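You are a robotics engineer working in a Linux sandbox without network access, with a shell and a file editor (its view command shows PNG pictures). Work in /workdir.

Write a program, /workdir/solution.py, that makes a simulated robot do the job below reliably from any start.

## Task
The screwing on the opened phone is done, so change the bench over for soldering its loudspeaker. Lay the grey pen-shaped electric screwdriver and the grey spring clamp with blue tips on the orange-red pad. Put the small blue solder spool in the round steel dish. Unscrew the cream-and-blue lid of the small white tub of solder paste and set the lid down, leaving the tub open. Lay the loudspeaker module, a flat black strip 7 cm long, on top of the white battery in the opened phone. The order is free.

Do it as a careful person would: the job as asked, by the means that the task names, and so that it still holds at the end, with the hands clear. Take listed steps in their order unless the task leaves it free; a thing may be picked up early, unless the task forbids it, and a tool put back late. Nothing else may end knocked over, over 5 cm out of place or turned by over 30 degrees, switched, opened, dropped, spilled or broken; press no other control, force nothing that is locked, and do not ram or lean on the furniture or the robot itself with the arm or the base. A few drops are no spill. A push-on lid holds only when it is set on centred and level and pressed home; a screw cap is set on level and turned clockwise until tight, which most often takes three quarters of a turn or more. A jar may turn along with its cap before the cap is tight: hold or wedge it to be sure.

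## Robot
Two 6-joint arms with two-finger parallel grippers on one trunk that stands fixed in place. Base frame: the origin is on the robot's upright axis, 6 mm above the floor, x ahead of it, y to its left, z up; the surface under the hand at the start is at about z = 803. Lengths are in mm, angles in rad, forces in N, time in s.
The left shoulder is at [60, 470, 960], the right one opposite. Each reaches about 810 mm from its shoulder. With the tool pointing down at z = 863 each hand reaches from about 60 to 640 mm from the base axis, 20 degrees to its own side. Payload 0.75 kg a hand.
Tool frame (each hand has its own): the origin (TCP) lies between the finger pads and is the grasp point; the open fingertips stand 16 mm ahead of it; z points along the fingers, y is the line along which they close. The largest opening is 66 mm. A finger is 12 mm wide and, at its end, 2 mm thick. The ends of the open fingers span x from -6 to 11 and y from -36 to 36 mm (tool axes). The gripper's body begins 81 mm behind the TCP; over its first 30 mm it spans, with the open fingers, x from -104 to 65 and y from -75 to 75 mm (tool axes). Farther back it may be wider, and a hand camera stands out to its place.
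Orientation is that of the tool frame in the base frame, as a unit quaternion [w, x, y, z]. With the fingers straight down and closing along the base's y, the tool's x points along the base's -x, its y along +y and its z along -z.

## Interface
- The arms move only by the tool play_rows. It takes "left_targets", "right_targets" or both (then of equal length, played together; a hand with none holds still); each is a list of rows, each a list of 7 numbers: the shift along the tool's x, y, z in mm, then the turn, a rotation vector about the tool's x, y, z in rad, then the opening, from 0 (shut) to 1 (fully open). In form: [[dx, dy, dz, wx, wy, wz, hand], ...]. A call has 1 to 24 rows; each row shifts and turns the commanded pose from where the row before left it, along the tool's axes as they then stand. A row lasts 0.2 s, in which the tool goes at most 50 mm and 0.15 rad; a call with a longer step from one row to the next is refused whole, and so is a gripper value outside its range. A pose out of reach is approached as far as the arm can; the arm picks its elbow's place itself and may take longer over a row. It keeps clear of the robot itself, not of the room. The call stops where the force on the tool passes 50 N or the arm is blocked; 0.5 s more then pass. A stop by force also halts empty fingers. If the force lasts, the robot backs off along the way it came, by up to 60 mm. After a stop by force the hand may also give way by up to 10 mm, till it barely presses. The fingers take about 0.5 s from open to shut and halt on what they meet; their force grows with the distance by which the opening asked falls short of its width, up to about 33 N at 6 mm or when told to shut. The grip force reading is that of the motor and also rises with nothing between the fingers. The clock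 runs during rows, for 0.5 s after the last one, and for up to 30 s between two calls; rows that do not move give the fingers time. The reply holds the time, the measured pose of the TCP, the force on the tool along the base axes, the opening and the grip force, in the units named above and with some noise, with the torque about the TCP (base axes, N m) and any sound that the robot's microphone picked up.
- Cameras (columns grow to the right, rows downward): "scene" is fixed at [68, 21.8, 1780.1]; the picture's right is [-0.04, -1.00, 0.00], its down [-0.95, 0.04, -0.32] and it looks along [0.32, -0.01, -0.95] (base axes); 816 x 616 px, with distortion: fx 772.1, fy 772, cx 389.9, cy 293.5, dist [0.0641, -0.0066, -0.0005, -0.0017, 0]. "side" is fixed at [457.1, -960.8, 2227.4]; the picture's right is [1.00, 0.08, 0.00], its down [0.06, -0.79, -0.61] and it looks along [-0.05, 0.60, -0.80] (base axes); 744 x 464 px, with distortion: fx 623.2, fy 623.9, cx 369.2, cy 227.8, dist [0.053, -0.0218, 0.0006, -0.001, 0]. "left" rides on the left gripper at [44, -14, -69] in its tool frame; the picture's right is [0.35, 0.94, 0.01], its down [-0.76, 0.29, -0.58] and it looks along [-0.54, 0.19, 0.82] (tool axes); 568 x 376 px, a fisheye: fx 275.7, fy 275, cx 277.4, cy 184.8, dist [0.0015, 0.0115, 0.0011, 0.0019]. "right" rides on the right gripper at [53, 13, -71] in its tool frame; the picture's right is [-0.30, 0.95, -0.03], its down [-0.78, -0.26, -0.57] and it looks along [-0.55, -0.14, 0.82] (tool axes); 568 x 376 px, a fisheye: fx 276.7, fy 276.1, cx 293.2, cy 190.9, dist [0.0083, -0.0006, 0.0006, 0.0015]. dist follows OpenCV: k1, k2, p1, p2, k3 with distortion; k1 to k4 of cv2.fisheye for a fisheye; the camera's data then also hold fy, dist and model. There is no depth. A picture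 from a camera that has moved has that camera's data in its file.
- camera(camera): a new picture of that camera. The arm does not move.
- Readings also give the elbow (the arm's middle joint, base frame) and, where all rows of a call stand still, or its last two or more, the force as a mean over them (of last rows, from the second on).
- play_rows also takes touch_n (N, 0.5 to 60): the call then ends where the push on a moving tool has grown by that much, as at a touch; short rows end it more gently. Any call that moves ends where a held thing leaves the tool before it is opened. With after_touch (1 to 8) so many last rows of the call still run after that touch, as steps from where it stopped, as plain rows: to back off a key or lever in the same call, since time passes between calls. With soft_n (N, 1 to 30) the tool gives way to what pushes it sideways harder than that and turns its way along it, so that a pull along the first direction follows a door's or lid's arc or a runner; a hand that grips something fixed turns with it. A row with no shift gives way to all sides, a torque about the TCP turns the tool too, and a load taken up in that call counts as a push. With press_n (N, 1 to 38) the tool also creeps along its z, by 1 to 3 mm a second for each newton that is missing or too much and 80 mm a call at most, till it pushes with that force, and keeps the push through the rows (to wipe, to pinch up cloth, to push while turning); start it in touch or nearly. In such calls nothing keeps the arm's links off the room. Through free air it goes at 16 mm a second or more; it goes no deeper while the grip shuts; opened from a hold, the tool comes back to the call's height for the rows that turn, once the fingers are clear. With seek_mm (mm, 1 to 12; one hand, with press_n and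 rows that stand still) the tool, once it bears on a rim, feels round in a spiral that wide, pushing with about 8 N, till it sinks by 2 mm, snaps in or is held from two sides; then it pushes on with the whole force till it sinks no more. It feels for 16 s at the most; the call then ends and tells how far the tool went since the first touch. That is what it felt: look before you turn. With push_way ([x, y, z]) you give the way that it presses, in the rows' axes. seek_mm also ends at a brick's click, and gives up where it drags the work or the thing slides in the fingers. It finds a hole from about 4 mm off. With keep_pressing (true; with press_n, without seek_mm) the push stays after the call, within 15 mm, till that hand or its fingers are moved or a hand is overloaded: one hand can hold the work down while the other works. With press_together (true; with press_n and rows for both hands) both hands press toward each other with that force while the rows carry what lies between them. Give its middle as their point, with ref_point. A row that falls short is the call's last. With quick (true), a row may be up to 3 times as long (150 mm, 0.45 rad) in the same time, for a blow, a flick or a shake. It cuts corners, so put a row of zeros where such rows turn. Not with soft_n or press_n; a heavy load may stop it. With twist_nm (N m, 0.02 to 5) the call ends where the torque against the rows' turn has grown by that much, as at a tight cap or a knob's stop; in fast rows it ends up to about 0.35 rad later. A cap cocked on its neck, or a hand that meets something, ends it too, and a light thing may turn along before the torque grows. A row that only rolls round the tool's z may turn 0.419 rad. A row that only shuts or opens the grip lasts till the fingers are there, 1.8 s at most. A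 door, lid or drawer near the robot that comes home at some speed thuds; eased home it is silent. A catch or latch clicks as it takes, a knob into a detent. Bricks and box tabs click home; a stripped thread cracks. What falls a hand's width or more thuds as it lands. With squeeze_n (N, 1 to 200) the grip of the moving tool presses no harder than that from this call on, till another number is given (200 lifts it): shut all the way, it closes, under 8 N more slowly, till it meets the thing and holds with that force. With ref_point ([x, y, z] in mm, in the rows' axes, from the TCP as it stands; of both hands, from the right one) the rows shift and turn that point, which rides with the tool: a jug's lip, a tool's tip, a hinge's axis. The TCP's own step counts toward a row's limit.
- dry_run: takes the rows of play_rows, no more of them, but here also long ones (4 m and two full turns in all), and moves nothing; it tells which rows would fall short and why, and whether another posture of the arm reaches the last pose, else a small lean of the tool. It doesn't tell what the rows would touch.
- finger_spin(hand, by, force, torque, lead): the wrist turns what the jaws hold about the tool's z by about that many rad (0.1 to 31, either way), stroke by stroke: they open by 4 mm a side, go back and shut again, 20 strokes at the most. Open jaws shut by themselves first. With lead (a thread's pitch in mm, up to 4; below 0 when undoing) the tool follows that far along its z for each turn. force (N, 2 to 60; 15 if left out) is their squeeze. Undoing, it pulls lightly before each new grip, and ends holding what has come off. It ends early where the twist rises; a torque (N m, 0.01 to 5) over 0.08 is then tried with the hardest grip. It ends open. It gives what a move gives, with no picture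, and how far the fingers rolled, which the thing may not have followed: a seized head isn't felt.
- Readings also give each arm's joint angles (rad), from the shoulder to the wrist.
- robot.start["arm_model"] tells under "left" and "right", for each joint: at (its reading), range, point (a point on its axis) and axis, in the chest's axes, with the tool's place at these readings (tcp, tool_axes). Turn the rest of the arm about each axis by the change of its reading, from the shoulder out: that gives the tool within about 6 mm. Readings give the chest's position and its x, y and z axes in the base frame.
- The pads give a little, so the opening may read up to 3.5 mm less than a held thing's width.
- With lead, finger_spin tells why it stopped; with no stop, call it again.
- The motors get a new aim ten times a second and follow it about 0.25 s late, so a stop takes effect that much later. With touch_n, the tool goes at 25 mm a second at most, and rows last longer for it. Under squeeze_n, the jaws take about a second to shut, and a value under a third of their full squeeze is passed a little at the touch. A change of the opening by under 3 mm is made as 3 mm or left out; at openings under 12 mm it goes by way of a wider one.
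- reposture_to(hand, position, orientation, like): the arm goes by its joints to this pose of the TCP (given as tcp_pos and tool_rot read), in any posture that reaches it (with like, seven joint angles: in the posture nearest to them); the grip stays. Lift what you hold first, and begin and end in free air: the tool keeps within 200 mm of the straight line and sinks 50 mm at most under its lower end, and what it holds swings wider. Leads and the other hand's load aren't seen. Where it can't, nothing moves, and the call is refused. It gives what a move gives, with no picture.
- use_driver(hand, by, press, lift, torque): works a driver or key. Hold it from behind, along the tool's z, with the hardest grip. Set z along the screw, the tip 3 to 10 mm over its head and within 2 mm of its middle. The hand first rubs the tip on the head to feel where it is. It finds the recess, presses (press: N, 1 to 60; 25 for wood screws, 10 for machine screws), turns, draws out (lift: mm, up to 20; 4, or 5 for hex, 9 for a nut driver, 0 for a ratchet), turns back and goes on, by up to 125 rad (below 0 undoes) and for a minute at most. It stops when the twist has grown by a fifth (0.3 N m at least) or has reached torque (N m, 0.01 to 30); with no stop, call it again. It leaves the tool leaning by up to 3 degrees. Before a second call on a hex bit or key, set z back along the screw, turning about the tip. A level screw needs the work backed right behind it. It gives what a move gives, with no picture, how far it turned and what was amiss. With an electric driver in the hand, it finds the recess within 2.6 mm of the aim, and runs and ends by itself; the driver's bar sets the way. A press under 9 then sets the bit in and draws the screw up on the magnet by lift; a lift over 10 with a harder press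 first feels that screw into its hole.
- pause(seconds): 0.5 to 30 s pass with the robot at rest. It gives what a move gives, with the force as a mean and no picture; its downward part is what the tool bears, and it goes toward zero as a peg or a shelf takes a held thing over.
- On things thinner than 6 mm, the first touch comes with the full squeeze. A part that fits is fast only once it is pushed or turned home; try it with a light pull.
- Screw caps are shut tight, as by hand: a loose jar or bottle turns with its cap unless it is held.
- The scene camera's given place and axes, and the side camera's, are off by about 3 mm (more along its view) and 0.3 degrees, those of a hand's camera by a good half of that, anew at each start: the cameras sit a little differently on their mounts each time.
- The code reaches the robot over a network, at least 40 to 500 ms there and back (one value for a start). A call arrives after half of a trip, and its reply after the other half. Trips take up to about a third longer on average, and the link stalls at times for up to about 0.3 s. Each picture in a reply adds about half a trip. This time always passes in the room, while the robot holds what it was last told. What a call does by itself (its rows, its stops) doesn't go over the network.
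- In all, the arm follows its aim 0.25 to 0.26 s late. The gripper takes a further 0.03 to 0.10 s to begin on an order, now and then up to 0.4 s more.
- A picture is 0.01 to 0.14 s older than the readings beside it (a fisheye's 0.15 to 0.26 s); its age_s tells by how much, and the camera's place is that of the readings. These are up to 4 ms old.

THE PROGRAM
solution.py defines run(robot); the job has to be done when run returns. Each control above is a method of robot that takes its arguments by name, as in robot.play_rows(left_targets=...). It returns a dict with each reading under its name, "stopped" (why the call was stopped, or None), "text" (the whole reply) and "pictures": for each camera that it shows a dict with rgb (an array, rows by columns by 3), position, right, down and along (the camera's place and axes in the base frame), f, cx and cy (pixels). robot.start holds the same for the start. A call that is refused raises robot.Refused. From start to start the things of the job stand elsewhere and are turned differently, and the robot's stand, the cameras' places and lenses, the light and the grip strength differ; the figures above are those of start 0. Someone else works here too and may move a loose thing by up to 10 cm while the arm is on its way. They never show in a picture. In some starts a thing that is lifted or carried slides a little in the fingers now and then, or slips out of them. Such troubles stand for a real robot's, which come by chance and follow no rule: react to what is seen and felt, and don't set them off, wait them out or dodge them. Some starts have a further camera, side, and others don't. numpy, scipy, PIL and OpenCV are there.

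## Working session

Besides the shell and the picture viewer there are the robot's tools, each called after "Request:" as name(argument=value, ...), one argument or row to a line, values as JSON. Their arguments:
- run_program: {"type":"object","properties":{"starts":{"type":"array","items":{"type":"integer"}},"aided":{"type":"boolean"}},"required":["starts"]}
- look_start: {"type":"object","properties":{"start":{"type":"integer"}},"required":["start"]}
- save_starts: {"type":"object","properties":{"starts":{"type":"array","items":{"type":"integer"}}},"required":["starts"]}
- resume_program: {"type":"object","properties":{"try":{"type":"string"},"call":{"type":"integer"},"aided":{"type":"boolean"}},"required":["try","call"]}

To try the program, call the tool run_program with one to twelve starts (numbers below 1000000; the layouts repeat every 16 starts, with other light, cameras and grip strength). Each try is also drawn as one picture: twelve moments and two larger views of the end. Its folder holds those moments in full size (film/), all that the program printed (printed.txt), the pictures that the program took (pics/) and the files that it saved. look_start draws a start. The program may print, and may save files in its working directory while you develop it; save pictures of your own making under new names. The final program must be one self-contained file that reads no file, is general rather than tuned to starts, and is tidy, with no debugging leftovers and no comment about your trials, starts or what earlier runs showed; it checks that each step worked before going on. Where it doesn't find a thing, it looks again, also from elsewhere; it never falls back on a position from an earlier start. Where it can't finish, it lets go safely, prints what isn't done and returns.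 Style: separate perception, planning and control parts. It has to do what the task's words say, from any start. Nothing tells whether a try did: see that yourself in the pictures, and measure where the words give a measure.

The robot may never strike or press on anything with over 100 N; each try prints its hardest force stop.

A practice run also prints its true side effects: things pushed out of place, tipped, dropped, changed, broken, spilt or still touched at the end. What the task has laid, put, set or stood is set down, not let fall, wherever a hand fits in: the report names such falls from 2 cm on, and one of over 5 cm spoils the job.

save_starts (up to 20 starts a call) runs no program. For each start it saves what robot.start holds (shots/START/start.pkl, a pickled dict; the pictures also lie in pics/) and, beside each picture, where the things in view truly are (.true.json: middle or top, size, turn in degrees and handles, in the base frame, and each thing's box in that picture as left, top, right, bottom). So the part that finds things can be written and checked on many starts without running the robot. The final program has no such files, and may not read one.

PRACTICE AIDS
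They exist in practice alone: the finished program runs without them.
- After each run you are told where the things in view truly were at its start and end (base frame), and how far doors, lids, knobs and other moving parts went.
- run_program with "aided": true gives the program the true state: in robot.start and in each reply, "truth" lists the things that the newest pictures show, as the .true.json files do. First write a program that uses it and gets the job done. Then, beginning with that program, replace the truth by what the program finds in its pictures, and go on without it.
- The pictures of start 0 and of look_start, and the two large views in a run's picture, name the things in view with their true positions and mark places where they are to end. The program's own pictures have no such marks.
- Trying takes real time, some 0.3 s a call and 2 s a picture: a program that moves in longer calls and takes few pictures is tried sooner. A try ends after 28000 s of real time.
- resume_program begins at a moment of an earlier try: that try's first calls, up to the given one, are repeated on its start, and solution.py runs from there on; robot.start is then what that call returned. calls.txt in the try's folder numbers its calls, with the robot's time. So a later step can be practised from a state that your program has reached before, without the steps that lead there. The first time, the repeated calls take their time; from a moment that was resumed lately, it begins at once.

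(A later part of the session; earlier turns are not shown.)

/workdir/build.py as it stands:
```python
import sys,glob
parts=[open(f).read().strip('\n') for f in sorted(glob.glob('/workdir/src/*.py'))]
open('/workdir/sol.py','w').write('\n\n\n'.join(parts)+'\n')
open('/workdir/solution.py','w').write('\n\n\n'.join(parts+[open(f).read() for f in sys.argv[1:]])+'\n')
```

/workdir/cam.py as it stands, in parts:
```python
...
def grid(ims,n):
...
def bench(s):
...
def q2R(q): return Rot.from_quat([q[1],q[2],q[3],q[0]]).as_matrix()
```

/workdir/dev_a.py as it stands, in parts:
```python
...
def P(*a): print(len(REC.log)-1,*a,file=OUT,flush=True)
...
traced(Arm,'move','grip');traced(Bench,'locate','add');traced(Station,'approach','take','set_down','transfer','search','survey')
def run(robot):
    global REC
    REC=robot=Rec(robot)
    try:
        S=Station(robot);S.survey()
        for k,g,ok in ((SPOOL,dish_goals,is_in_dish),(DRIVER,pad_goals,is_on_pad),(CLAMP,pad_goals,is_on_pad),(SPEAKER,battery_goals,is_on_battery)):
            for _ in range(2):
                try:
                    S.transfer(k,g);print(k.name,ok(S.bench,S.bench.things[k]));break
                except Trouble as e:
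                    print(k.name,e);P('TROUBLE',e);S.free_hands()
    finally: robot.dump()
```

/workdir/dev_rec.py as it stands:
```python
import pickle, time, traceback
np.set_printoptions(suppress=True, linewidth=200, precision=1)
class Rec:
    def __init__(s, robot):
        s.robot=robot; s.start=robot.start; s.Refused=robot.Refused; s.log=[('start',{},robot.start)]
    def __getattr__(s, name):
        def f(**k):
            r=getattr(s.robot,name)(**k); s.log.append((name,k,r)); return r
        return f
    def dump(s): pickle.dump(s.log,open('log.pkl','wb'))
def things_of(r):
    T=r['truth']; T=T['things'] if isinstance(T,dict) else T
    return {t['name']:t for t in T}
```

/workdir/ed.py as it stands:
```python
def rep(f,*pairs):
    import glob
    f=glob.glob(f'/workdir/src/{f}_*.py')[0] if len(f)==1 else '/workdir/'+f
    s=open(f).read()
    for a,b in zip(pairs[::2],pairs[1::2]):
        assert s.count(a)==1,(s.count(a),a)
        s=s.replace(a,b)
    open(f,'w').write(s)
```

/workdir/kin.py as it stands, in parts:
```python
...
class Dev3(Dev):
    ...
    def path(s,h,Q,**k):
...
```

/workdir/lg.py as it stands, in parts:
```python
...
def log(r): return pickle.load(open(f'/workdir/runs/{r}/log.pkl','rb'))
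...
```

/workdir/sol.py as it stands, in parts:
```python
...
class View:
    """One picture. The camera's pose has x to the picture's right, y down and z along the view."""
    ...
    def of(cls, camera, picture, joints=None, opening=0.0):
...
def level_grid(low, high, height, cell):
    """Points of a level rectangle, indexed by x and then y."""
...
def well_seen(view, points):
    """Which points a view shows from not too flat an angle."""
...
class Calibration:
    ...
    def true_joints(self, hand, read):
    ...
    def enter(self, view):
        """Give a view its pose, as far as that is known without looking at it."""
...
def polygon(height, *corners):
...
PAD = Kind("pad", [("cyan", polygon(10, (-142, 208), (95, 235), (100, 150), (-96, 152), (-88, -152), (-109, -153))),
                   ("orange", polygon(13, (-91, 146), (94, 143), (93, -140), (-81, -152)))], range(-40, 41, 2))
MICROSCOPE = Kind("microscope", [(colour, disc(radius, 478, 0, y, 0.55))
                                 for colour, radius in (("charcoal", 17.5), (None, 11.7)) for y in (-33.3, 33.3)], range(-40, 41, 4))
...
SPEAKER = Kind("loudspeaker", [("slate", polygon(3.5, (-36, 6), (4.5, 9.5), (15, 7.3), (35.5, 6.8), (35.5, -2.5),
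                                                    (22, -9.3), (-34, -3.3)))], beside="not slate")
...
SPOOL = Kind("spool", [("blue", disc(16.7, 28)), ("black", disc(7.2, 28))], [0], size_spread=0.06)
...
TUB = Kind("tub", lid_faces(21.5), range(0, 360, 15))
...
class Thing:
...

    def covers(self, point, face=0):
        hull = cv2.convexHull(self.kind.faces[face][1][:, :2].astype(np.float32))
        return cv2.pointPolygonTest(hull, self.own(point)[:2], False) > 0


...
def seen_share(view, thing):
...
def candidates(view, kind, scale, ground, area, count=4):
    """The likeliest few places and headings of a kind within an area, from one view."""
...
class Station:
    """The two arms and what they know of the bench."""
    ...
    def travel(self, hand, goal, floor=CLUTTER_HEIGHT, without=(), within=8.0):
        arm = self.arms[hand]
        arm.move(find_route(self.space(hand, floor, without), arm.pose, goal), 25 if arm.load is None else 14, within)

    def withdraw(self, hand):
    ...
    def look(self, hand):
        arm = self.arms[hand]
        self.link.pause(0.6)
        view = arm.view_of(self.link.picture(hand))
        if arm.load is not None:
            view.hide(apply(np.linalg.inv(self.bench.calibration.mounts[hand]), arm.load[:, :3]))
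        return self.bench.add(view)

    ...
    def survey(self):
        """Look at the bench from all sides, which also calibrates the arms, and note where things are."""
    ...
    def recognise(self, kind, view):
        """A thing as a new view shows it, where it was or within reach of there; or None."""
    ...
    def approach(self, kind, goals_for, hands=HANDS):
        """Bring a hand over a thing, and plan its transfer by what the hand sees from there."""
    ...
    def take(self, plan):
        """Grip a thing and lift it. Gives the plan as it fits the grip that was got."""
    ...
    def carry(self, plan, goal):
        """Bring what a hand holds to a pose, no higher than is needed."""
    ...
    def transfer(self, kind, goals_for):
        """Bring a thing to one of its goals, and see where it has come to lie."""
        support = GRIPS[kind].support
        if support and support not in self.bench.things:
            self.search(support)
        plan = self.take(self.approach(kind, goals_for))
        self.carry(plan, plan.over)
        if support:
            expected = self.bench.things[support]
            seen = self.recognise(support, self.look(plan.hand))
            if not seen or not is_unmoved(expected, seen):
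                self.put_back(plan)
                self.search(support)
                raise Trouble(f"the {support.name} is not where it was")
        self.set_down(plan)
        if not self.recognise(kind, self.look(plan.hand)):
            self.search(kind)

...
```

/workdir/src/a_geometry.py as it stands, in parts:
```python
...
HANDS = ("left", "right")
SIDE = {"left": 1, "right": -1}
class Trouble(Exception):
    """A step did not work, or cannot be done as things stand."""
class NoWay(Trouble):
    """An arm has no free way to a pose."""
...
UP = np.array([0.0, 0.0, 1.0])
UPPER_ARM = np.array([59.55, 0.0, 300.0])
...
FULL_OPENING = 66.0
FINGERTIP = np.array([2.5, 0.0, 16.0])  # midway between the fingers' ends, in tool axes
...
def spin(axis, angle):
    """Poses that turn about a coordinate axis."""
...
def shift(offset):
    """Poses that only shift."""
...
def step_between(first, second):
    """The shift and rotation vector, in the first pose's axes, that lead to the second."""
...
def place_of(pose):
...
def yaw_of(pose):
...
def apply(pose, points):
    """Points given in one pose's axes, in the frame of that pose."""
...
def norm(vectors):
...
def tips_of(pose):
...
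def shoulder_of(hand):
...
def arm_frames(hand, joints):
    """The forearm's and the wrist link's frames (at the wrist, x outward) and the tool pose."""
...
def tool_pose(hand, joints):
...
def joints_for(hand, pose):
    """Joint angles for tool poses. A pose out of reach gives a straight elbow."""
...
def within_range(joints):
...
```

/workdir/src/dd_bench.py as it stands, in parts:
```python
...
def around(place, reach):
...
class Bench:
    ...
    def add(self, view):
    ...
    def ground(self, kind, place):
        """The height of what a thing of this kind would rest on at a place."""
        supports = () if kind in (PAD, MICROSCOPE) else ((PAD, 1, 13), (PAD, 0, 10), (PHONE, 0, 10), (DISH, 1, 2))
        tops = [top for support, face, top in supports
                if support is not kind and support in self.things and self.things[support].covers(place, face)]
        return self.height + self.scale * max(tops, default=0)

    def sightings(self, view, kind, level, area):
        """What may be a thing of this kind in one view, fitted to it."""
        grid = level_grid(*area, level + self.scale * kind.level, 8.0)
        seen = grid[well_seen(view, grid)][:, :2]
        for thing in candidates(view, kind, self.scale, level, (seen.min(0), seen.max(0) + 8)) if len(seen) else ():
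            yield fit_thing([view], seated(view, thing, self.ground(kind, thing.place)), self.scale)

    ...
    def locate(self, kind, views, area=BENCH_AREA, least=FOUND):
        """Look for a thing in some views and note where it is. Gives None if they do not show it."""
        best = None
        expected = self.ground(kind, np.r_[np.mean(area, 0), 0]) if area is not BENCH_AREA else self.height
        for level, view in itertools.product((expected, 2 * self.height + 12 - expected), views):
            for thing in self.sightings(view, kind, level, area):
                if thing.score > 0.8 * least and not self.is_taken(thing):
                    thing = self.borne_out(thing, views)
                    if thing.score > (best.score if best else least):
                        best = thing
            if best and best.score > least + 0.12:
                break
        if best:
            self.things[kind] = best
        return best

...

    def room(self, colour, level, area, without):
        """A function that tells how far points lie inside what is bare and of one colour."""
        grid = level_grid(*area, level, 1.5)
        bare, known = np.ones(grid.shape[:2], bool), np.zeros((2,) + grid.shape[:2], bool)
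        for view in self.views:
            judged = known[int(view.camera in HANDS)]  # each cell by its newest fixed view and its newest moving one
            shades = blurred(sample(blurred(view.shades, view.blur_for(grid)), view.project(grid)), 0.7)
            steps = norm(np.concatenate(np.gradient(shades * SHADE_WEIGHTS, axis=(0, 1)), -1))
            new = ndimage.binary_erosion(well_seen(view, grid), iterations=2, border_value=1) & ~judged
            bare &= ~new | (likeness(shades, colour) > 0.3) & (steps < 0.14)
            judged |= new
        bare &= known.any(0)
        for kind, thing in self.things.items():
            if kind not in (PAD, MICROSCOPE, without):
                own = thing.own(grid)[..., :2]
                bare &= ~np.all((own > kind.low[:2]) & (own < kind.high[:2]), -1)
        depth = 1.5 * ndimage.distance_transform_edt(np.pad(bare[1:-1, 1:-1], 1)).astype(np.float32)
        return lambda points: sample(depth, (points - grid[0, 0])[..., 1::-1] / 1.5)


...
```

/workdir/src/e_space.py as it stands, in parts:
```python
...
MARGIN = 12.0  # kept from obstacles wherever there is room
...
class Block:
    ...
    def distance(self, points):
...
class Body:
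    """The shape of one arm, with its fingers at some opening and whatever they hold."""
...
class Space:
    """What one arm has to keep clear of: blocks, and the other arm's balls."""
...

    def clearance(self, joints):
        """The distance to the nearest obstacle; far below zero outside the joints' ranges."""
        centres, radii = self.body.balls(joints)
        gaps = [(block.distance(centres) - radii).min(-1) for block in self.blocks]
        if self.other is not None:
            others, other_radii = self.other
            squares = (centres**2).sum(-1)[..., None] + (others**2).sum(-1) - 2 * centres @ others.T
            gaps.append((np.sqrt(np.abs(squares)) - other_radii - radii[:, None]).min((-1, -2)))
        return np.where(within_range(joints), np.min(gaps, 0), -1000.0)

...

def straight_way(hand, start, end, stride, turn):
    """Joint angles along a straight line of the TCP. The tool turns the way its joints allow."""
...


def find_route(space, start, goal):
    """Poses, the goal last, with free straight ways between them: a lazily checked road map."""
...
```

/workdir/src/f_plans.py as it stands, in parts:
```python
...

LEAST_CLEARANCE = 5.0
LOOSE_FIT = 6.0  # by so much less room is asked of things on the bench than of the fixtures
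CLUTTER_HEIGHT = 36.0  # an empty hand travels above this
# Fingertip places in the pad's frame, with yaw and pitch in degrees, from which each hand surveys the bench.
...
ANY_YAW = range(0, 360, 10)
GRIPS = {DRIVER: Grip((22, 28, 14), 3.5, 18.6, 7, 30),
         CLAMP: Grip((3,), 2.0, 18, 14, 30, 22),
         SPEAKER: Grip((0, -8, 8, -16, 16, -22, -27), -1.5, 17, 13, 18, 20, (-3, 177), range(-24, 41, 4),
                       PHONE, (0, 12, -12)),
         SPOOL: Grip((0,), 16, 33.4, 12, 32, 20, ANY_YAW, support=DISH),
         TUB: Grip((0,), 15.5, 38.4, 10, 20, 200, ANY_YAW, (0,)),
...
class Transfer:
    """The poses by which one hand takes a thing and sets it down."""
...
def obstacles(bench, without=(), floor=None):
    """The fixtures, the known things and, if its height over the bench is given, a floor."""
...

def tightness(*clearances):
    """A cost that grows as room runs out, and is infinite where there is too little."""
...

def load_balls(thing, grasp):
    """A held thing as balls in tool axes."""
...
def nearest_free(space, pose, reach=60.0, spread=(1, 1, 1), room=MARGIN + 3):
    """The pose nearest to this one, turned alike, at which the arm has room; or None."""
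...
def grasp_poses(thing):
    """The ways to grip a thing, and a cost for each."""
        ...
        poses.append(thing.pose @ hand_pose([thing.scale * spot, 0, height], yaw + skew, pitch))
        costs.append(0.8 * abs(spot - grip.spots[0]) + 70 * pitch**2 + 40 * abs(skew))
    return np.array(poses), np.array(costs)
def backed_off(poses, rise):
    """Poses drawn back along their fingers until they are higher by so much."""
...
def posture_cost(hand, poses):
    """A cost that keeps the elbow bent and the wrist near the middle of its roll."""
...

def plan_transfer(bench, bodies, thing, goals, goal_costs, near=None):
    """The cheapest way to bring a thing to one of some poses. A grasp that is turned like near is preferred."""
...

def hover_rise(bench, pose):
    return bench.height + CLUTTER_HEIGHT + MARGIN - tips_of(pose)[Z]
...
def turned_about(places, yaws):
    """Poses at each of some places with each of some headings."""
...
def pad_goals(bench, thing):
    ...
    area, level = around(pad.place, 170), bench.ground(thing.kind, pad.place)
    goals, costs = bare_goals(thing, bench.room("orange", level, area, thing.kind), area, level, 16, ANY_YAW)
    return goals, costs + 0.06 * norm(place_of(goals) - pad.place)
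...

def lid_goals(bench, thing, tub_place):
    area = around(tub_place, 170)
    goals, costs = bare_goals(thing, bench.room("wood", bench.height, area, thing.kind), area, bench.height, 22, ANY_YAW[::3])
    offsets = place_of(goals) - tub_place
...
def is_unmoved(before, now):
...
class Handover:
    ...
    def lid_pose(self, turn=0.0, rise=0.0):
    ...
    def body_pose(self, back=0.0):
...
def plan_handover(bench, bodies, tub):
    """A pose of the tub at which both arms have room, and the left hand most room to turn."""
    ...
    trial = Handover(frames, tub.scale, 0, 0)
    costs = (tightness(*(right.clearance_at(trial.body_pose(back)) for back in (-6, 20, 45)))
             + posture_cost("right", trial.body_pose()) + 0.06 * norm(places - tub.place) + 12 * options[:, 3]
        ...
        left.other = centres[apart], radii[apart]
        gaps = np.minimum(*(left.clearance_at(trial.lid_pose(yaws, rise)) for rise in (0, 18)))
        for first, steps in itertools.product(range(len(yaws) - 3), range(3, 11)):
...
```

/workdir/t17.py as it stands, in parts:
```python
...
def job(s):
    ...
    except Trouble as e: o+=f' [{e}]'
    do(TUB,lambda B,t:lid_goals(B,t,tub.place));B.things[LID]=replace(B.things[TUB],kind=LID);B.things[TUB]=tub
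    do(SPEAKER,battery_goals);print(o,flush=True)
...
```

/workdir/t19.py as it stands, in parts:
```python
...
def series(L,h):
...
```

```bash
cd /workdir && export OMP_NUM_THREADS=1 OPENBLAS_NUM_THREADS=1 && cat > t21.py <<'EOF'
from t19 import *
import cam
L=log('007_start0');h='right';D=[]
prev=None
for i,(n,k,r) in enumerate(L):
    if n=='camera': continue
    q=np.delete(r[h+'_joint angles'],2);F=tool_pose(h,q);T=shift(r[h+'_tcp_pos']);T[:3,:3]=cam.q2R(r[h+'_tool_rot']);d=step_between(F,T)*[1,1,1,1e3,1e3,1e3]
    qt=joints_for(h,T)
    if prev is None or np.abs(q-prev[0]).max()>0:
        D.append(d)
        mv=np.abs(np.array(k.get(h+'_targets',[[0]*7]))[:,:6]).max()>0
        if prev and not mv: print(i,n,'dq',(q-prev[0])*1e3,'dqt',(qt-prev[1])*1e3,'dp',place_of(T)-prev[2],'d',d)
    prev=q,qt,place_of(T)
print(np.mean(D,0),np.std(D,0))
EOF
python3 t21.py
```

```text
4 play_rows dq [-3. -2.  4.  0.  0. -2.] dqt [-3.9 -2.   2.7  0.  -0.6 -1.9] dp [-0.7 -0.9 -0.3] d [-0.3 -0.   0.   1.7 -1.6  2. ]
25 pause dq [-2. -2.  0.  3.  0. -3.] dqt [-1.  -1.5 -0.3  1.5  0.3 -1.4] dp [ 0.1 -0.1  0.7] d [-0.2  0.2 -0.3  1.5 -1.9  0.7]
28 pause dq [0. 0. 2. 0. 0. 2.] dqt [ 0.  -0.1  0.9 -0.  -0.7  2.7] dp [-0.1 -0.1 -0.2] d [ 0.3  0.  -0.3  0.1 -0.6  0.2]
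32 pause dq [ 0.  0. -2.  0.  0. -2.] dqt [-0.3  2.7 -4.7  0.8  4.6 -3.1] dp [ 0.   0.  -0.1] d [ 0.2  0.5  1.1 -3.7 -2.2  0.4]
35 pause dq [0. 0. 0. 2. 0. 4.] dqt [ 0.1  0.7 -1.9  0.6  2.5  5. ] dp [-0.2  0.2  0.2] d [-0.5  0.4  0.1 -0.9 -0.2 -0.2]
42 play_rows dq [-5.  0.  0.  0.  5.  0.] dqt [-3.8  0.1 -0.4 -0.2  6.2 -1.9] dp [-1.2 -0.9  0.1] d [ 0.3  0.  -0.2  1.4 -0.6 -0.1]
66 pause dq [ 0.  0. -2.  0.  0.  0.] dqt [ 0.7 -0.7 -1.1 -1.3 -1.  -0.1] dp [0.4 0.4 0.6] d [-0.2  0.   0.1  0.9 -0.9 -0.9]
68 play_rows dq [ 0. -1.  0.  5. -2. -4.] dqt [-0.2 -0.5 -1.9  4.8  2.3 -2.1] dp [-0.1  0.8  1. ] d [-0.2  0.3 -0.1 -1.9 -0.4  0.7]
77 play_rows dq [0. 0. 0. 1. 4. 9.] dqt [-0.3 -0.4  0.2 -0.3  3.3  9. ] dp [-0.5 -0.4  0.1] d [ 0.3 -0.5 -0.3  2.4 -0.8  0.8]
83 play_rows dq [-2.  1.  5.  4. -5. -4.] dqt [-1.2  3.5  2.3  3.8 -2.5 -0.2] dp [-0.3 -0.5 -2.9] d [ 0.3  0.5  0.7 -1.8  0.3  1.9]
86 play_rows dq [-2. -2.  0.  5.  0. -2.] dqt [-2.1 -3.4  1.5  8.8 -2.4 -3.8] dp [0.2 0.4 1.8] d [-0.4  0.5 -0.1 -2.2 -2.4  1.6]
90 pause dq [ 0. -2.  3. -2.  0.  2.] dqt [-0.3 -2.9  3.9  0.3 -3.3 -1.7] dp [-0.6 -0.4  0. ] d [-0.2  0.4 -0.2 -1.9 -2.4  0.4]
92 play_rows dq [ 0.  0.  0.  5.  0. -2.] dqt [-0.1  0.4 -1.2  6.6  2.  -3.7] dp [-0.5  0.1 -0.2] d [-0.2  0.3 -0.2 -0.6 -1.5  0.3]
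95 play_rows dq [ 0.  3. -3.  0. -4.  0.] dqt [-2.1  2.9 -3.3  1.9 -4.  -1. ] dp [ 1.1  0.9 -0.3] d [-0.5 -0.3  0.  -0.5  0.1  2.7]
104 play_rows dq [ 3.  2.  0.  0.  0. -2.] dqt [ 2.8  3.2  0.1 -2.1 -0.2  2. ] dp [-1.2  0.9 -2. ] d [ 0.3 -0.5  0.5  1.5  1.4  3.3]
106 play_rows dq [ 3. -7. 11. -7.  0.  5.] dqt [ 2.8 -5.4 11.1 -9.   0.4  7. ] dp [-1.9 -1.3 -0.5] d [ 0.6 -0.3  0.9  0.6  1.6  0.6]
110 play_rows dq [-2. -2.  0.  2.  2. -2.] dqt [-3.4 -0.2 -0.5  0.1  0.7 -1.4] dp [-0.1 -0.8  0.2] d [-0.3 -0.5  0.   1.2 -2.  -0.5]
111 play_rows dq [-2.  0.  0.  0.  0.  0.] dqt [0. 0. 0. 0. 0. 0.] dp [0. 0. 0.] d [-0.3 -0.  -0.   1.1 -2.  -2.5]
135 play_rows dq [ 0.  0.  0.  0.  0. -1.] dqt [-0.  -0.3  0.3 -0.   0.1  2. ] dp [-0.1  0.   0. ] d [-0.1 -0.   0.1  1.2 -2.   0.5]
[-0.1  0.   0.   0.1 -1.1  0.8] [0.3 0.3 0.3 1.3 1.2 1.2]
```

```bash
cd /workdir && export OMP_NUM_THREADS=1 OPENBLAS_NUM_THREADS=1 && cat > t22.py <<'EOF'
from t19 import *
def G(h,q):
    f,w,t=arm_frames(h,q);reach=norm((place_of(w)+40*t[...,:3,Z]-shoulder_of(h))[...,:2]);el=UPPER_ARM[X]*np.cos(q[...,1])+UPPER_ARM[Z]*np.sin(q[...,1])
    return el/300,(reach-el)/300
V=[]
for n,r in enumerate(sys.argv[1:]):
  L=log(r)
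  for m,h in enumerate(HANDS):
    out,x,sd=series(L,h)
    for p,o in zip(out,out[1:]):
        if not o['moved']: continue
        w=np.array([p['qc'],*o['wq']]);d=np.diff(w,axis=0);d=d[np.abs(d).max(1)>1e-7]
        for j in range(3):
            if len(d)>3 and abs(d[-3:,j].sum())>.02 and abs(np.sign(d[-4:,j]).sum())==4 and (o['q']-p['q'])[j]*np.sign(d[-1,j])>.02: V.append((2*n+m,j,np.sign(d[-1,j]),o['lf'][j]*1e3,*G(h,o['q'])))
V=np.array(V)
for j in range(3):
    for d in (1,-1):
        v=V[(V[:,1]==j)&(V[:,2]==d)];A=np.c_[np.ones(len(v)),v[:,4]];s=least_squares(lambda x:A@x-v[:,3],np.zeros(2),loss='soft_l1');x=s.x
        print(j,d,len(v),x,'res',np.percentile(-s.fun*d,[5,25,50,75,95]),'by arm',np.array([np.median(-d*s.fun[v[:,0]==k]) for k in np.unique(v[:,0])]),'e',np.percentile(v[:,4],[0,100]))
EOF
python3 t22.py 007_start0 006_start{1,3,4,7,9,10} 005_start{2,5,8,12,14,15}
```

```text
0 1 57 [0.9 1.2] res [-2.  -0.8 -0.   0.8  2.6] by arm [-0.7 -1.5 -0.7 -0.3  0.3  0.  -0.8  0.6  2.4 -0.3  0.7  0.1  1.  -0.4  0.   0.8  0.9 -1.6  1.1  0.3  2.4 -0.  -1.1 -0.  -0.7 -0.7] e [0.1 0.9]
0 -1 72 [-1.  -0.7] res [-1.5 -0.6 -0.1  0.6  1.3] by arm [ 0.2 -0.1  0.7  0.8 -0.9  0.3 -0.9 -0.4  0.6  0.1 -0.4 -1.  -0.6  0.7  0.3  0.5  0.1 -0.4  0.6 -0.2 -0.2 -0.  -0.  -1.6  0.2  0.9] e [-0.2  0.6]
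1 1 80 [11.4  3.6] res [-4.6 -1.8 -0.2  2.   5.4] by arm [-0.8  0.9  0.3 -0.4  3.1 -0.4 -1.4 -0.1 -0.8 -0.6  4.1 -0.   3.2 -1.3  2.4  0.9  2.9 -0.4 -2.  -0.6  3.   0.5 -1.8  0.4 -2.2  1. ] e [0.1 0.9]
1 -1 66 [-19.7  -7.7] res [-3.9 -1.8 -0.   1.6  6.3] by arm [ 1.4  4.9  1.4  0.5 -0.5  0.6  4.4 -3.7 -2.7  0.7 -2.3  2.6 -2.2 -1.6  0.6 -0.4 -2.7 -2.3 -1.2 -1.6  1.8  0.6 -3.4 -1.2 -0.4 -2. ] e [-0.2  0.9]
2 1 96 [5.7 1.8] res [-2.1 -0.7 -0.1  0.8  1.8] by arm [-0.   0.1 -0.5  0.5  0.4  0.7 -0.2  2.1  0.5 -0.3 -0.3 -1.4 -0.7 -0.4 -0.5 -0.1  1.2  0.  -0.5  1.3 -0.9  1.1 -1.9 -0.8  0.6  0.7] e [-0.2  0.9]
2 -1 65 [-8.7  1.5] res [-2.6 -1.2  0.1  0.9  1.7] by arm [-0.6 -0.3  0.9  0.5 -1.5  1.5  0.9  1.   1.7 -0.8 -0.3 -3.7  0.3  0.3  1.7 -2.  -0.7 -0.2  1.1 -1.2  1.5 -0.6 -0.1] e [-0.2  0.9]
```

```bash
cd /workdir && export OMP_NUM_THREADS=1 OPENBLAS_NUM_THREADS=1 && cat > src/g_control.py <<'EOF'
# =============================================================================
# Control: one soft arm and its gripper
# =============================================================================

ROWS_PER_CALL = 24
SETTLING = np.zeros((3, 6))  # still rows that end each move
PAD_GIVE = 2.0  # by so much a held thing reads narrower than it is
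STIFFNESS = np.array([170.0, 140.0, 280.0]) * 1000  # of the first three joints, N mm / rad


def overhang(joints):
    """How far the upper arm leans out, from 0 to 1: its weight loads the shoulder in proportion."""
    return np.sin(joints[1] + np.arctan2(UPPER_ARM[X], UPPER_ARM[Z]))


def droop(joints):
    """By how much the arm's weight keeps the joints from their command."""
    return np.array([0, 0.018, 0, 0, 0, 0]) * overhang(joints)


def trailing(joints, sense):
    """By how much friction keeps joints behind their command as they move in a sense."""
    trail = np.where(sense > 0, [1.2, 11, 6, 2, 3, 2], [-1.2, -19, -7.5, -2, -3, -2]) / 1000
    return trail * [1, 1 + 0.35 * overhang(joints), 1, 1, 1, 1]


class Link:
    """The robot, and its latest readings."""

    def __init__(self, robot):
        self.robot, self.readings = robot, robot.start

    def play(self, **arguments):
        try:
            self.readings = self.robot.play_rows(**arguments)
        except self.robot.Refused as refusal:
            raise Trouble(f"a move was refused: {refusal}") from refusal
        return self.readings

    def pause(self, seconds):
        self.readings = self.robot.pause(seconds=seconds)

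    def picture(self, camera):
        return self.robot.camera(camera=camera)["pictures"][camera]


class Arm:
    """Moves a hand to true poses, making up for its joints' offsets, droop and friction."""

    def __init__(self, link, hand, calibration):
        self.link, self.hand, self.calibration = link, hand, calibration
        self.wrist_lead = np.zeros(3)  # by which the last three joints' command is ahead of them
        self.order = self.width / FULL_OPENING
        self.load = None  # what it holds, as balls
        lens = link.readings["pictures"][hand]["position"]
        self.camera = apply(np.linalg.inv(self.pose), lens) - 9 * UP

    def read(self, name):
        return np.asarray(self.link.readings[f"{self.hand}_{name}"], float)

    def read_joints(self):
        pose = tool_pose(self.hand, np.delete(self.read("joint angles"), 2))
        pose[:3, 3] = self.read("tcp_pos")
        return joints_for(self.hand, pose)

    @property
    def joints(self):
        return self.calibration.true_joints(self.hand, self.read_joints())

    @property
    def pose(self):
        return tool_pose(self.hand, self.joints)

    @property
    def width(self):
        return float(self.read("gripper_width"))

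    @property
    def force(self):
        return self.read("mean force" if f"{self.hand}_mean force" in self.link.readings else "force")

    @property
    def body(self):
        return Body(self.hand, self.camera, self.width, self.load)

    @property
    def balls(self):
        return self.body.balls(self.joints)

    def view_of(self, picture):
        return View.of(self.hand, picture, self.read_joints(), self.width)

    def play(self, steps, **options):
        """Play tool steps at the ordered opening. Raises Trouble if they were cut short."""
        rows = [[*map(float, step), float(np.clip(self.order, 0, 1))] for step in [*steps, *SETTLING]]
        for end in range(len(rows), 0, -ROWS_PER_CALL)[::-1]:
            reply = self.link.play(**{f"{self.hand}_targets": rows[max(end - ROWS_PER_CALL, 0):end]}, **options)
            short = [line for line in reply["text"].splitlines() if "out of reach" in line]
            if reply["stopped"] or short:
                self.wrist_lead = np.zeros(3)
                raise Trouble(f"the {self.hand} arm stopped: {reply['stopped'] or short[0]}")

    def lead(self):
        """By how much the command is ahead of the joints, as the motors' effort shows it."""
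        joints = self.read_joints() + 1e-4 * np.vstack([np.zeros(6), np.eye(6)[:3]])
        wrists = place_of(arm_frames(self.hand, joints)[0])
        return np.r_[-(wrists[1:] - wrists[0]) / 1e-4 @ self.force / STIFFNESS, self.wrist_lead]

    def follow(self, way):
        """Run through true joint angles, leading each moving joint by as much as it will trail."""
        start = last = self.read_joints()
        lead = self.lead()
        commands = [start + lead - droop(start)]
        for aim in self.calibration.read_joints(self.hand, way):
            sense = np.sign(aim - last) * (np.abs(aim - last) > 0.0008)
            trail = trailing(aim, sense)
            lead = np.where((sense != 0) & ((np.abs(aim - start) > 0.012) | (sense * lead < sense * trail)), trail, lead)
            commands.append(aim + lead - droop(aim))
            last = np.where(sense != 0, aim, last)
        poses = tool_pose(self.hand, np.array(commands))
        self.wrist_lead = lead[3:]
        self.play(step_between(poses[:-1], poses[1:]))

    def move(self, route, stride=25.0, within=1.5, corrections=4):
        """Go along straight lines through poses, and close in on the last."""
        poses = [self.pose, *route]
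        self.follow(np.vstack([straight_way(self.hand, a, b, stride, 0.085)[1:] for a, b in zip(poses, poses[1:])]))
        for count in range(corrections):
            miss = step_between(self.pose, route[-1])
            if norm(miss[:3]) < within and norm(miss[3:]) < 0.015 * within:
                break
            if count and norm(miss[:3]) > within + 7:
                raise Trouble(f"something holds the {self.hand} hand back")
            self.follow(straight_way(self.hand, self.pose, route[-1], stride, 0.085)[1:])

    def open_to(self, width, **options):
        self.order = width / FULL_OPENING
        self.play([], **options)

    def holds(self, width):
        """Whether the fingers are shut on something about so wide."""
        return self.order == 0 and 0.35 * width < self.width < width + 7

    def grip(self, width, force, name):
        self.open_to(0, squeeze_n=force)
        if not self.holds(width):
            raise Trouble(f"the {self.hand} hand missed the {name}")

    def let_go(self, spare):
        self.load = None
        self.open_to(self.width + PAD_GIVE + spare)
EOF
python3 - <<'EOF'
import sys,re; sys.path.insert(0,'/workdir')
from ed import rep
def cut(f,a,b,new):
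    s=open('/workdir/src/'+f).read();i=s.index(a);j=s.index(b,i) if b else len(s);open('/workdir/src/'+f,'w').write(s[:i]+new+s[j:])
open('ed.py','a').write('''def cut(f,a,b,new):
    import glob
    f=glob.glob(f'/workdir/src/{f}_*.py')[0];s=open(f).read();assert s.count(a)==1,a;i=s.index(a);j=s.index(b,i) if b else len(s);open(f,'w').write(s[:i]+new+s[j:])
''')
cut('e_space.py','    def clearance(self, joints):','def straight_way','''    def gaps(self, joints):
        """The distance to each obstacle; far below zero outside the joints' ranges."""
        centres, radii = self.body.balls(joints)
        gaps = [(block.distance(centres) - radii).min(-1) for block in self.blocks]
        if self.other is not None:
            others, other_radii = self.other
            squares = (centres**2).sum(-1)[..., None] + (others**2).sum(-1) - 2 * centres @ others.T
            gaps.append((np.sqrt(np.abs(squares)) - other_radii - radii[:, None]).min((-1, -2)))
        return np.where(within_range(joints)[..., None], np.stack(gaps, -1), -1000.0)

    def gaps_at(self, poses):
        return self.gaps(joints_for(self.body.hand, poses))

    def clearance_at(self, poses):
        return self.gaps_at(poses).min(-1)

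    def is_free(self, start, end, margin):
        """Whether the straight way keeps the margin from each obstacle, or at least what its ends keep."""
        joints = straight_way(self.body.hand, start, end, 6.0, 0.06)
        if np.abs(np.diff(joints, axis=0)).max() > 0.3:
            return False
        gaps = self.gaps(joints)
        return bool(np.all(gaps >= np.minimum(gaps[[0, -1]].min(0), margin) - 1))


''')
cut('e_space.py','def find_route(',None,'''def scattered_poses(space, start, goal, margin, spread):
    """Free poses round the way between two."""
    hand, random = space.body.hand, np.random.default_rng(0)
    ends = joints_for(hand, np.array([start, goal]))
    shares = np.clip(random.uniform(-0.3, 1.3, (900, 3)), 0, 1)
    poses = tool_pose(hand, ends[0] + shares[:, :1] * (ends[1] - ends[0])
                      + spread * random.normal(0, [0, 0, 0, 0.08, 0.08, 0.25], (900, 6)))
    poses[:, :3, 3] = (place_of(start) + shares[:, [1, 1, 2]] * (place_of(goal) - place_of(start))
                       + spread * random.normal([-20, 15 * SIDE[hand], 8], [35, 45, 14], (900, 3)))
    return poses[np.all(space.gaps_at(poses) >= np.minimum(space.gaps(ends).max(0), margin + 2), -1)][:90]


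def find_route(space, start, goal):
    """Poses, the goal last, with free straight ways between them: a lazily checked road map."""
    for margin, spread in ((MARGIN, 0.4), (MARGIN, 1.0), (0.6 * MARGIN, 0.4), (MARGIN, 2.0), (0.6 * MARGIN, 1.5)):
        if space.is_free(start, goal, margin):
            return [goal]
        nodes = np.concatenate([[start, goal], scattered_poses(space, start, goal, margin, spread)])
        joints, places = joints_for(space.body.hand, nodes), place_of(nodes) * [1, 1, 2]
        costs = norm(places[:, None] - places) + 40 * norm(joints[:, None] - joints) + 25
        checked = set()
        while len(checked) < 300:
            before = dijkstra(costs, indices=0, return_predecessors=True)[1]
            if before[1] < 0:
                break
            route = [1]
            while route[0] != 0:
                route.insert(0, before[route[0]])
            for a, b in zip(route, route[1:]):
                if (a, b) not in checked:
                    checked.add((a, b))
                    if not space.is_free(nodes[a], nodes[b], margin):
                        costs[a, b] = costs[b, a] = np.inf
                        break
            else:
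                return list(nodes[route[1:]])
    raise NoWay(f"no free way for the {space.body.hand} arm")
''')
cut('f_plans.py','def tightness(','def load_balls','''def tightness(*gaps):
    """A cost that grows as the room to each obstacle runs out, and is infinite where there is too little."""
    least = np.min(gaps, 0)
    return np.where(least < LEAST_CLEARANCE, np.inf, 0.25 * np.maximum(18 - least, 0)**2).sum(-1)


''')
cut('f_plans.py','def plan_transfer(','def hover_rise','''def plan_release(bench, body, thing, grasp, goals, goal_costs):
    """The cheapest of some goals for a gripped thing: the hand's poses over it and at it, and the cost."""
    grip = GRIPS[thing.kind]
    space = Space(replace(body, opening=thing.scale * grip.width + grip.spare, load=None),
                  obstacles(bench, [thing.kind, grip.support]))
    releases = goals @ np.linalg.inv(thing.pose) @ grasp
    costs = goal_costs + posture_cost(body.hand, releases)
    chosen = np.argsort(costs + 1e6 * ~within_range(joints_for(body.hand, releases)))[:400]
    releases = releases[chosen]
    overs = shift(np.maximum(bench.height + thing.scale * grip.lift - goals[chosen, Z, 3], 15)[:, None] * UP) @ releases
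    costs = costs[chosen] + tightness(*map(space.gaps_at, (releases, overs, backed_off(releases, 30))))
    return overs[costs.argmin()], releases[costs.argmin()], costs.min()


def plan_transfer(bench, bodies, thing, goals, goal_costs, near=None):
    """The cheapest way to bring a thing to one of some poses. A grasp that is turned like near is preferred."""
    grip, plans = GRIPS[thing.kind], []
    grasps, grasp_costs = grasp_poses(thing)
    if near is not None:
        grasp_costs += 25 * np.minimum(norm(step_between(near, grasps)[:, 3:]), 1)
    high = backed_off(grasps, max(bench.height + thing.scale * grip.lift - thing.place[Z], LEAST_LIFT))
    low = backed_off(grasps, thing.scale * LEAST_LIFT)
    for body in bodies:
        space = Space(replace(body, opening=thing.scale * grip.width + grip.spare, load=None),
                      obstacles(bench, [thing.kind]))
        looking = replace(space, body=replace(space.body, opening=FULL_OPENING))
        at_grasp = space.gaps_at(grasps)
        high_costs, low_costs = tightness(at_grasp, space.gaps_at(high)), tightness(at_grasp, space.gaps_at(low)) + 10
        costs = grasp_costs + posture_cost(body.hand, grasps) + np.minimum(high_costs, low_costs)
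        for index in np.argsort(costs)[:25]:
            if costs[index] >= min([np.inf] + [plan.cost for plan in plans]):
                break
            grasp, lifted = grasps[index], (high if high_costs[index] < low_costs[index] else low)[index]
            over, release, cost = plan_release(bench, body, thing, grasp, goals, goal_costs)
            hover = nearest_free(looking, backed_off(grasp, hover_rise(bench, grasp)), 70, (1, 1, 0))
            if hover is not None and np.isfinite(cost):
                plans.append(Transfer(body.hand, thing, hover, grasp, lifted, over, release, costs[index] + cost))
    if not plans:
        raise Trouble(f"no hand has room to move the {thing.kind.name}")
    return min(plans, key=lambda plan: plan.cost)


''')
rep('f','LEAST_CLEARANCE = 5.0\n','LEAST_CLEARANCE = 5.0\nLEAST_LIFT = 18.0\n','18.6, 7, 30)','18.6, 7, 36)','18, 14, 30, 22)','18, 14, 34, 22)','17, 13, 18, 20,','17, 13, 26, 20,','40 * abs(skew)','80 * abs(skew)',
'tightness(*(right.clearance_at(trial.body_pose(back))','tightness(*(right.gaps_at(trial.body_pose(back))','np.minimum(*(left.clearance_at(trial','np.minimum(*(left.gaps_at(trial',
'''def lid_goals(''','''def tub_goals(bench, tub):
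    """Places near where a tub stood, better those that leave room to take the loudspeaker."""
    places = tub.place + [(x, y, 0) for x, y in itertools.product((0, -8, 8, -16), (0, 8, 16, 24))]
    room = bench.room("wood", bench.height, around(tub.place, 70), tub)(places)
    speaker = bench.things.get(SPEAKER)
    crowding = np.maximum(55 - norm(places - speaker.place), 0) if speaker else 0
    costs = 0.2 * norm(places - tub.place) + crowding + 5 * np.maximum(tub.scale * tub.kind.radius - room, 0)
    return turned_about(places, [tub.yaw]), costs


def lid_goals(''','area, thing.kind), area, level','area, thing), area, level','area, thing.kind), area, bench','area, thing), area, bench')
rep('d','polygon(13, (-91','polygon(16, (-91')
rep('src/dd_bench.py','(PAD, 1, 13)','(PAD, 1, 16)','2 * self.height + 12 - expected','2 * self.height + 14 - expected',
'''        grid = level_grid(*area, level + self.scale * kind.level, 8.0)
        seen = grid[well_seen(view, grid)][:, :2]
        for thing in candidates(view, kind, self.scale, level, (seen.min(0), seen.max(0) + 8)) if len(seen) else ():
            yield''','''        grid = level_grid(area[0] - kind.radius, area[1] + kind.radius, level + self.scale * kind.level, 8.0)
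        seen = np.clip(grid[well_seen(view, grid)][:, :2], *area)
        for thing in candidates(view, kind, self.scale, level, (seen.min(0), seen.max(0) + 4)) if len(seen) else ():
            yield''',
'''        for kind, thing in self.things.items():
            if kind not in (PAD, MICROSCOPE, without):
                own = thing.own(grid)[..., :2]
                bare &= ~np.all((own > kind.low[:2]) & (own < kind.high[:2]), -1)
''','''        bare |= leaving.is_over(grid, 12)
        for kind, thing in self.things.items():
            if kind not in (PAD, MICROSCOPE, leaving.kind):
                bare &= ~thing.is_over(grid)
''','area, without):','area, leaving):','what is bare and of one colour."""','what is bare and of one colour, once a thing has left."""')
rep('src/dd_bench.py','''        bare |= leaving.is_over(grid, 12)
''','''        if abs(leaving.place[Z] - level) < 3:
            bare |= leaving.is_over(grid, 10)
''')
rep('d','''    def covers(self''','''    def is_over(self, points, border=0.0):
        """Which points lie within the thing's rectangle and a border round it."""
        own = self.own(points)[..., :2]
        return np.all((own > self.kind.low[:2] - border) & (own < self.kind.high[:2] + border), -1)

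    def covers(self''')
rep('h','self.link.pause(0.6)','self.link.pause(0.5)','25 if arm.load is None else 14, within)','stride, within)',
'''        arm = self.arms[hand]
        arm.move(find_route(''','''        arm = self.arms[hand]
        stride = 25 if floor == CLUTTER_HEIGHT else 8
        arm.move(find_route(''','if not seen or not is_unmoved(expected, seen):','if not (is_unmoved(expected, seen) if seen else seen_share(view, expected) < 0.7):',
'''            seen = self.recognise(support, self.look(plan.hand))
''','''            view = self.look(plan.hand)
            seen = self.recognise(support, view)
''')
EOF
sed -i "s/if len(f)==1 else/if len(f)<3 else/" ed.py
python3 - <<'EOF'
s=open('/workdir/dev_a.py').read()
i=s.index('def run(robot)')
open('/workdir/dev_trace.py','w').write(s[:i]+'''def dump_bench(S):
    C=S.bench.calibration
    pickle.dump(dict(views=[dict(camera=v.camera,rgb=v.rgb,lens=v.lens,given=v.given,pose=v.pose,valid=v.valid,joints=v.joints,opening=v.opening) for v in C.views],tied=[v in C.landmarks for v in C.views],height=C.height,mounts=C.mounts,errors={k:e for k,e in C.errors.items() if isinstance(k,str)},things={k.name:(t.place,t.yaw,t.scale) for k,t in S.bench.things.items()}),open('bench.pkl','wb'))
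''')
open('/workdir/dev_a.py','w').write('''def run(robot):
    global REC
    REC=robot=Rec(robot)
    try:
        S=Station(robot);S.survey();bench=S.bench;left,right=S.arms.values()
        S.transfer(SPOOL,dish_goals)
        plan=S.approach(TUB,tub_goals,['left']);tub=plan.thing
        H=plan_handover(bench,{h:a.body for h,a in S.arms.items()},tub);P('HO',place_of(H.frame),np.degrees([yaw_of(H.frame),np.arccos(H.frame[2,2]),H.first_yaw,H.stroke]))
        plan=S.take(plan);S.carry(plan,H.lid_pose())
        H.frame=left.pose@np.linalg.inv(H.lid_pose())@H.frame
        right.open_to(52)
        up=nearest_free(S.space('right'),H.body_pose(70),90);S.travel('right',up)
        S.travel('right',H.body_pose(40),2,[TUB],1.5);S.link.pause(.5);bench.calibration.enter(right.view_of(S.link.picture('right')))
        right.move([H.body_pose()],5,1.0);S.link.pause(.5);bench.calibration.enter(right.view_of(S.link.picture('right')));S.link.picture('left')
        right.grip(35*tub.scale,200,'tub');S.link.picture('right')
        def rel(): return tips_of(np.linalg.inv(right.pose@np.linalg.inv(H.body_pose())@H.frame)@left.pose)
        for n in range(6):
            base=left.pose;P('rel',rel());turns=np.linspace(0,H.stroke,int(H.stroke/.1)+2)[1:]
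            left.follow(joints_for('left',base@shift(FINGERTIP)@spin(Z,-turns)@shift(-FINGERTIP-np.outer(turns*.4,UP)))
            P('turned',rel(),left.force,left.read('torque'),right.force,left.width,right.width,np.degrees(step_between(base,left.pose)[5]));r0=rel();end=left.pose
            left.move([end@shift(-8*UP)],3,corrections=0);P('pulled',rel(),left.force,right.force,left.width,right.width);S.link.picture('right')
            if rel()[2]-r0[2]>4: break
            left.move([end],3,corrections=0);left.let_go(6)
            left.move([base@shift(-H.stroke*.4*UP)],3,1.0);left.grip(38*tub.scale,200,'lid')
        left.move([end@shift(-18*UP)],3);S.link.pause(.5);S.link.picture('right');S.link.picture('left')
        if 'side' in robot.start['pictures']: S.link.picture('side')
    finally: robot.dump();dump_bench(S)
''')
EOF
python3 build.py dev_rec.py dev_trace.py dev_a.py; sed -i 's/(TUB,lambda B,t:lid_goals(B,t,tub.place))/(TUB,lambda B,t:lid_goals(B,t,tub.place))/' t17.py; python3 t17.py 2>&1 | cut -c1-250
```

```text
1: spo l c1 x0 p0 y-94 g4| scr r c10 x28 p12 y95 g19| cla r c16 x3 p12 y177 g16| HO [-205.  160.] psi97 t38 [-150.  150.] tub l c18 x-0 p0 y-5 g20| lou l c61 x-16 p-16 y173 g4|
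3: spo l c0 x0 p0 y-41 g4| scr r c18 x30 p0 y96 g18| cla r c21 x3 p12 y170 g22| HO [-205.  160.] psi99 t32 [-150.  150.] tub l c16 x-0 p0 y-90 g23| lou l c63 x-8 p-16 y175 g4|
2: spo l c5 x0 p12 y-108 g4| scr r c20 x26 p0 y100 g18| cla r c20 x3 p0 y-2 g19| HO [-205.  145.] psi93 t32 [-120.  150.] tub l c16 x-0 p0 y-91 g27| lou r c116 x-26 p-4 y167 g4|
4: spo l c6 x0 p0 y-121 g4| scr r c9 x22 p0 y92 g14| cla r c18 x3 p12 y-8 g18| HO [-205.  190.] psi94 t32 [-150.  150.] tub l c7 x0 p0 y-52 g21| lou r c52 x-8 p-16 y170 g4|
8: spo l c1 x-0 p0 y-84 g4| scr r c10 x29 p0 y95 g17| cla r c23 x3 p12 y173 g15| HO [-205.  160.] psi98 t38 [-150.  150.] tub l c7 x0 p0 y-37 g24| lou l c70 x-8 p-4 y176 g4|
5: spo l c0 x0 p0 y-50 g4| scr r c18 x23 p22 y103 g16| cla r c32 x3 p-12 y0 g25| HO [-205.  205.] psi95 t32 [-150.  150.] tub l c6 x-0 p0 y-41 g20| lou l c66 x-23 p-12 y-179 g4|
7: spo l c2 x-0 p0 y-87 g4| scr r c26 x25 p12 y103 g19| cla r c29 x3 p-22 y1 g18| HO [-205.  160.] psi106 t32 [-150.  150.] tub l c15 x0 p0 y-87 g21| lou l c111 x-7 p-8 y-165 g4|
9: spo l c1 x-0 p0 y-79 g4| scr r c18 x20 p22 y107 g14| cla r c23 x3 p12 y4 g23| HO [-205.  190.] psi97 t32 [-150.  150.] tub l c23 x0 p0 y-20 g18| lou l c89 x-20 p-16 y-177 g4|
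14: spo l c1 x-0 p0 y-104 g4| scr r c10 x21 p12 y93 g14| cla r c21 x3 p0 y173 g17| HO [-205.  145.] psi97 t38 [-150.  150.] tub l c27 x0 p0 y-28 g22| lou l c88 x-21 p-4 y-175 g4|
10: spo l c0 x0 p0 y-45 g4| scr r c9 x22 p12 y100 g16| cla r c23 x3 p0 y178 g18| HO [-205.  160.] psi102 t38 [-150.  150.] tub l c37 x0 p0 y-89 g17| lou l c62 x-8 p-20 y178 g4|
15: spo l c2 x0 p0 y18 g4| scr r c6 x21 p0 y103 g15| cla r c17 x3 p12 y176 g16| HO [-190.  145.] psi91 t38 [-135.  150.] tub l c27 x0 p0 y31 g17| lou l c89 x-0 p-8 y179 g4|
12: spo l c0 x0 p0 y-60 g3| scr r c9 x23 p12 y92 g15| cla r c19 x3 p0 y-5 g31| HO [-205.  190.] psi95 t32 [-150.  150.] tub l c8 x-0 p0 y-48 g19| lou r c63 x-22 p-12 y171 g4|
```

Request:
run_program(
  starts=[0],
  aided=true,
)

```text
start 0: the program crashed; ended at 0 s after 0 calls; force stops 0; side effects: none; picture: runs/008_start0/film.png
truly, at the start (base frame, mm): electric screwdriver middle [413.0, -95.0, 812.0], turned -80.0 degrees; heat pad middle [545.0, -15.0, 819.0], turned -87.0 degrees; solder spool middle [339.0, 233.0, 816.0], turned -147.0 degrees; parts dish top [338.0, 329.0, 805.0], turned -74.0 degrees; solder paste tub middle [358.0, 116.0, 812.0], turned -82.0 degrees; loudspeaker module middle [373.0, 86.0, 805.0], turned 2.0 degrees; phone battery middle [349.0, -10.0, 810.0], turned -84.0 degrees; spring clamp middle [348.0, -240.0, 810.0], turned -2.0 degrees; red test probe middle [402.0, 81.0, 1027.0], turned 107.0 degrees; flat screwdriver middle [455.0, 326.0, 829.0], turned -84.0 degrees; hex bolt middle [404.0, 212.0, 809.0], turned -78.0 degrees; microscope head middle [446.0, 92.0, 1156.0], slid to -0.0 (shut -21.0, open 21.0); phone screw middle [326.0, -103.0, 811.0], turned -84.0 degrees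; phone screw middle [322.0, -63.0, 811.0], turned -84.0 degrees; tighten button middle [414.0, -92.0, 822.0], slid to -0.0 (shut 0.0, open 1.0); wire offcut middle [388.0, 242.0, 804.0], turned -103.0 degrees
truly, at the end (base frame, mm): electric screwdriver middle [413.0, -95.0, 812.0], turned -80.0 degrees; heat pad middle [545.0, -15.0, 819.0], turned -87.0 degrees; solder spool middle [339.0, 233.0, 816.0], turned -147.0 degrees; parts dish top [338.0, 329.0, 805.0], turned -74.0 degrees; solder paste tub middle [358.0, 116.0, 812.0], turned -82.0 degrees; loudspeaker module middle [373.0, 86.0, 805.0], turned 2.0 degrees; phone battery middle [349.0, -10.0, 810.0], turned -84.0 degrees; spring clamp middle [348.0, -240.0, 810.0], turned -2.0 degrees; red test probe middle [402.0, 81.0, 1027.0], turned 107.0 degrees; flat screwdriver middle [455.0, 326.0, 829.0], turned -84.0 degrees; hex bolt middle [404.0, 212.0, 809.0], turned -78.0 degrees; microscope head middle [446.0, 92.0, 1156.0], slid to -0.0 (shut -21.0, open 21.0); phone screw middle [326.0, -103.0, 811.0], turned -84.0 degrees; phone screw middle [322.0, -63.0, 811.0], turned -84.0 degrees; tighten button middle [414.0, -92.0, 822.0], slid to -0.0 (shut 0.0, open 1.0); wire offcut middle [388.0, 242.0, 804.0], turned -103.0 degrees
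truly, parts that move: microscope head slides from -21 (shut) to 21 (open) mm: -0 at the start, -0 to -0 on the way, -0 at the end; tighten button slides from 0 (shut) to 1 (open) mm: -0 at the start, -0 to -0 on the way, -0 at the end
Traceback (most recent call last):
  File "solution.py", line 1787
    left.follow(joints_for('left',base@shift(FINGERTIP)@spin(Z,-turns)@shift(-FINGERTIP-np.outer(turns*.4,UP)))
               ^
SyntaxError: '(' was never closed
```

```bash
cd /workdir && sed -i 's/np.outer(turns\*.4,UP)))$/np.outer(turns*.4,UP))))/' dev_a.py && echo "compile(open('/workdir/solution.py').read(),'solution.py','exec')" >> build.py && python3 build.py dev_rec.py dev_trace.py dev_a.py; python3 -m pyflakes solution.py 2>&1 | head
```

```text
python3.13: No module named pyflakes
```

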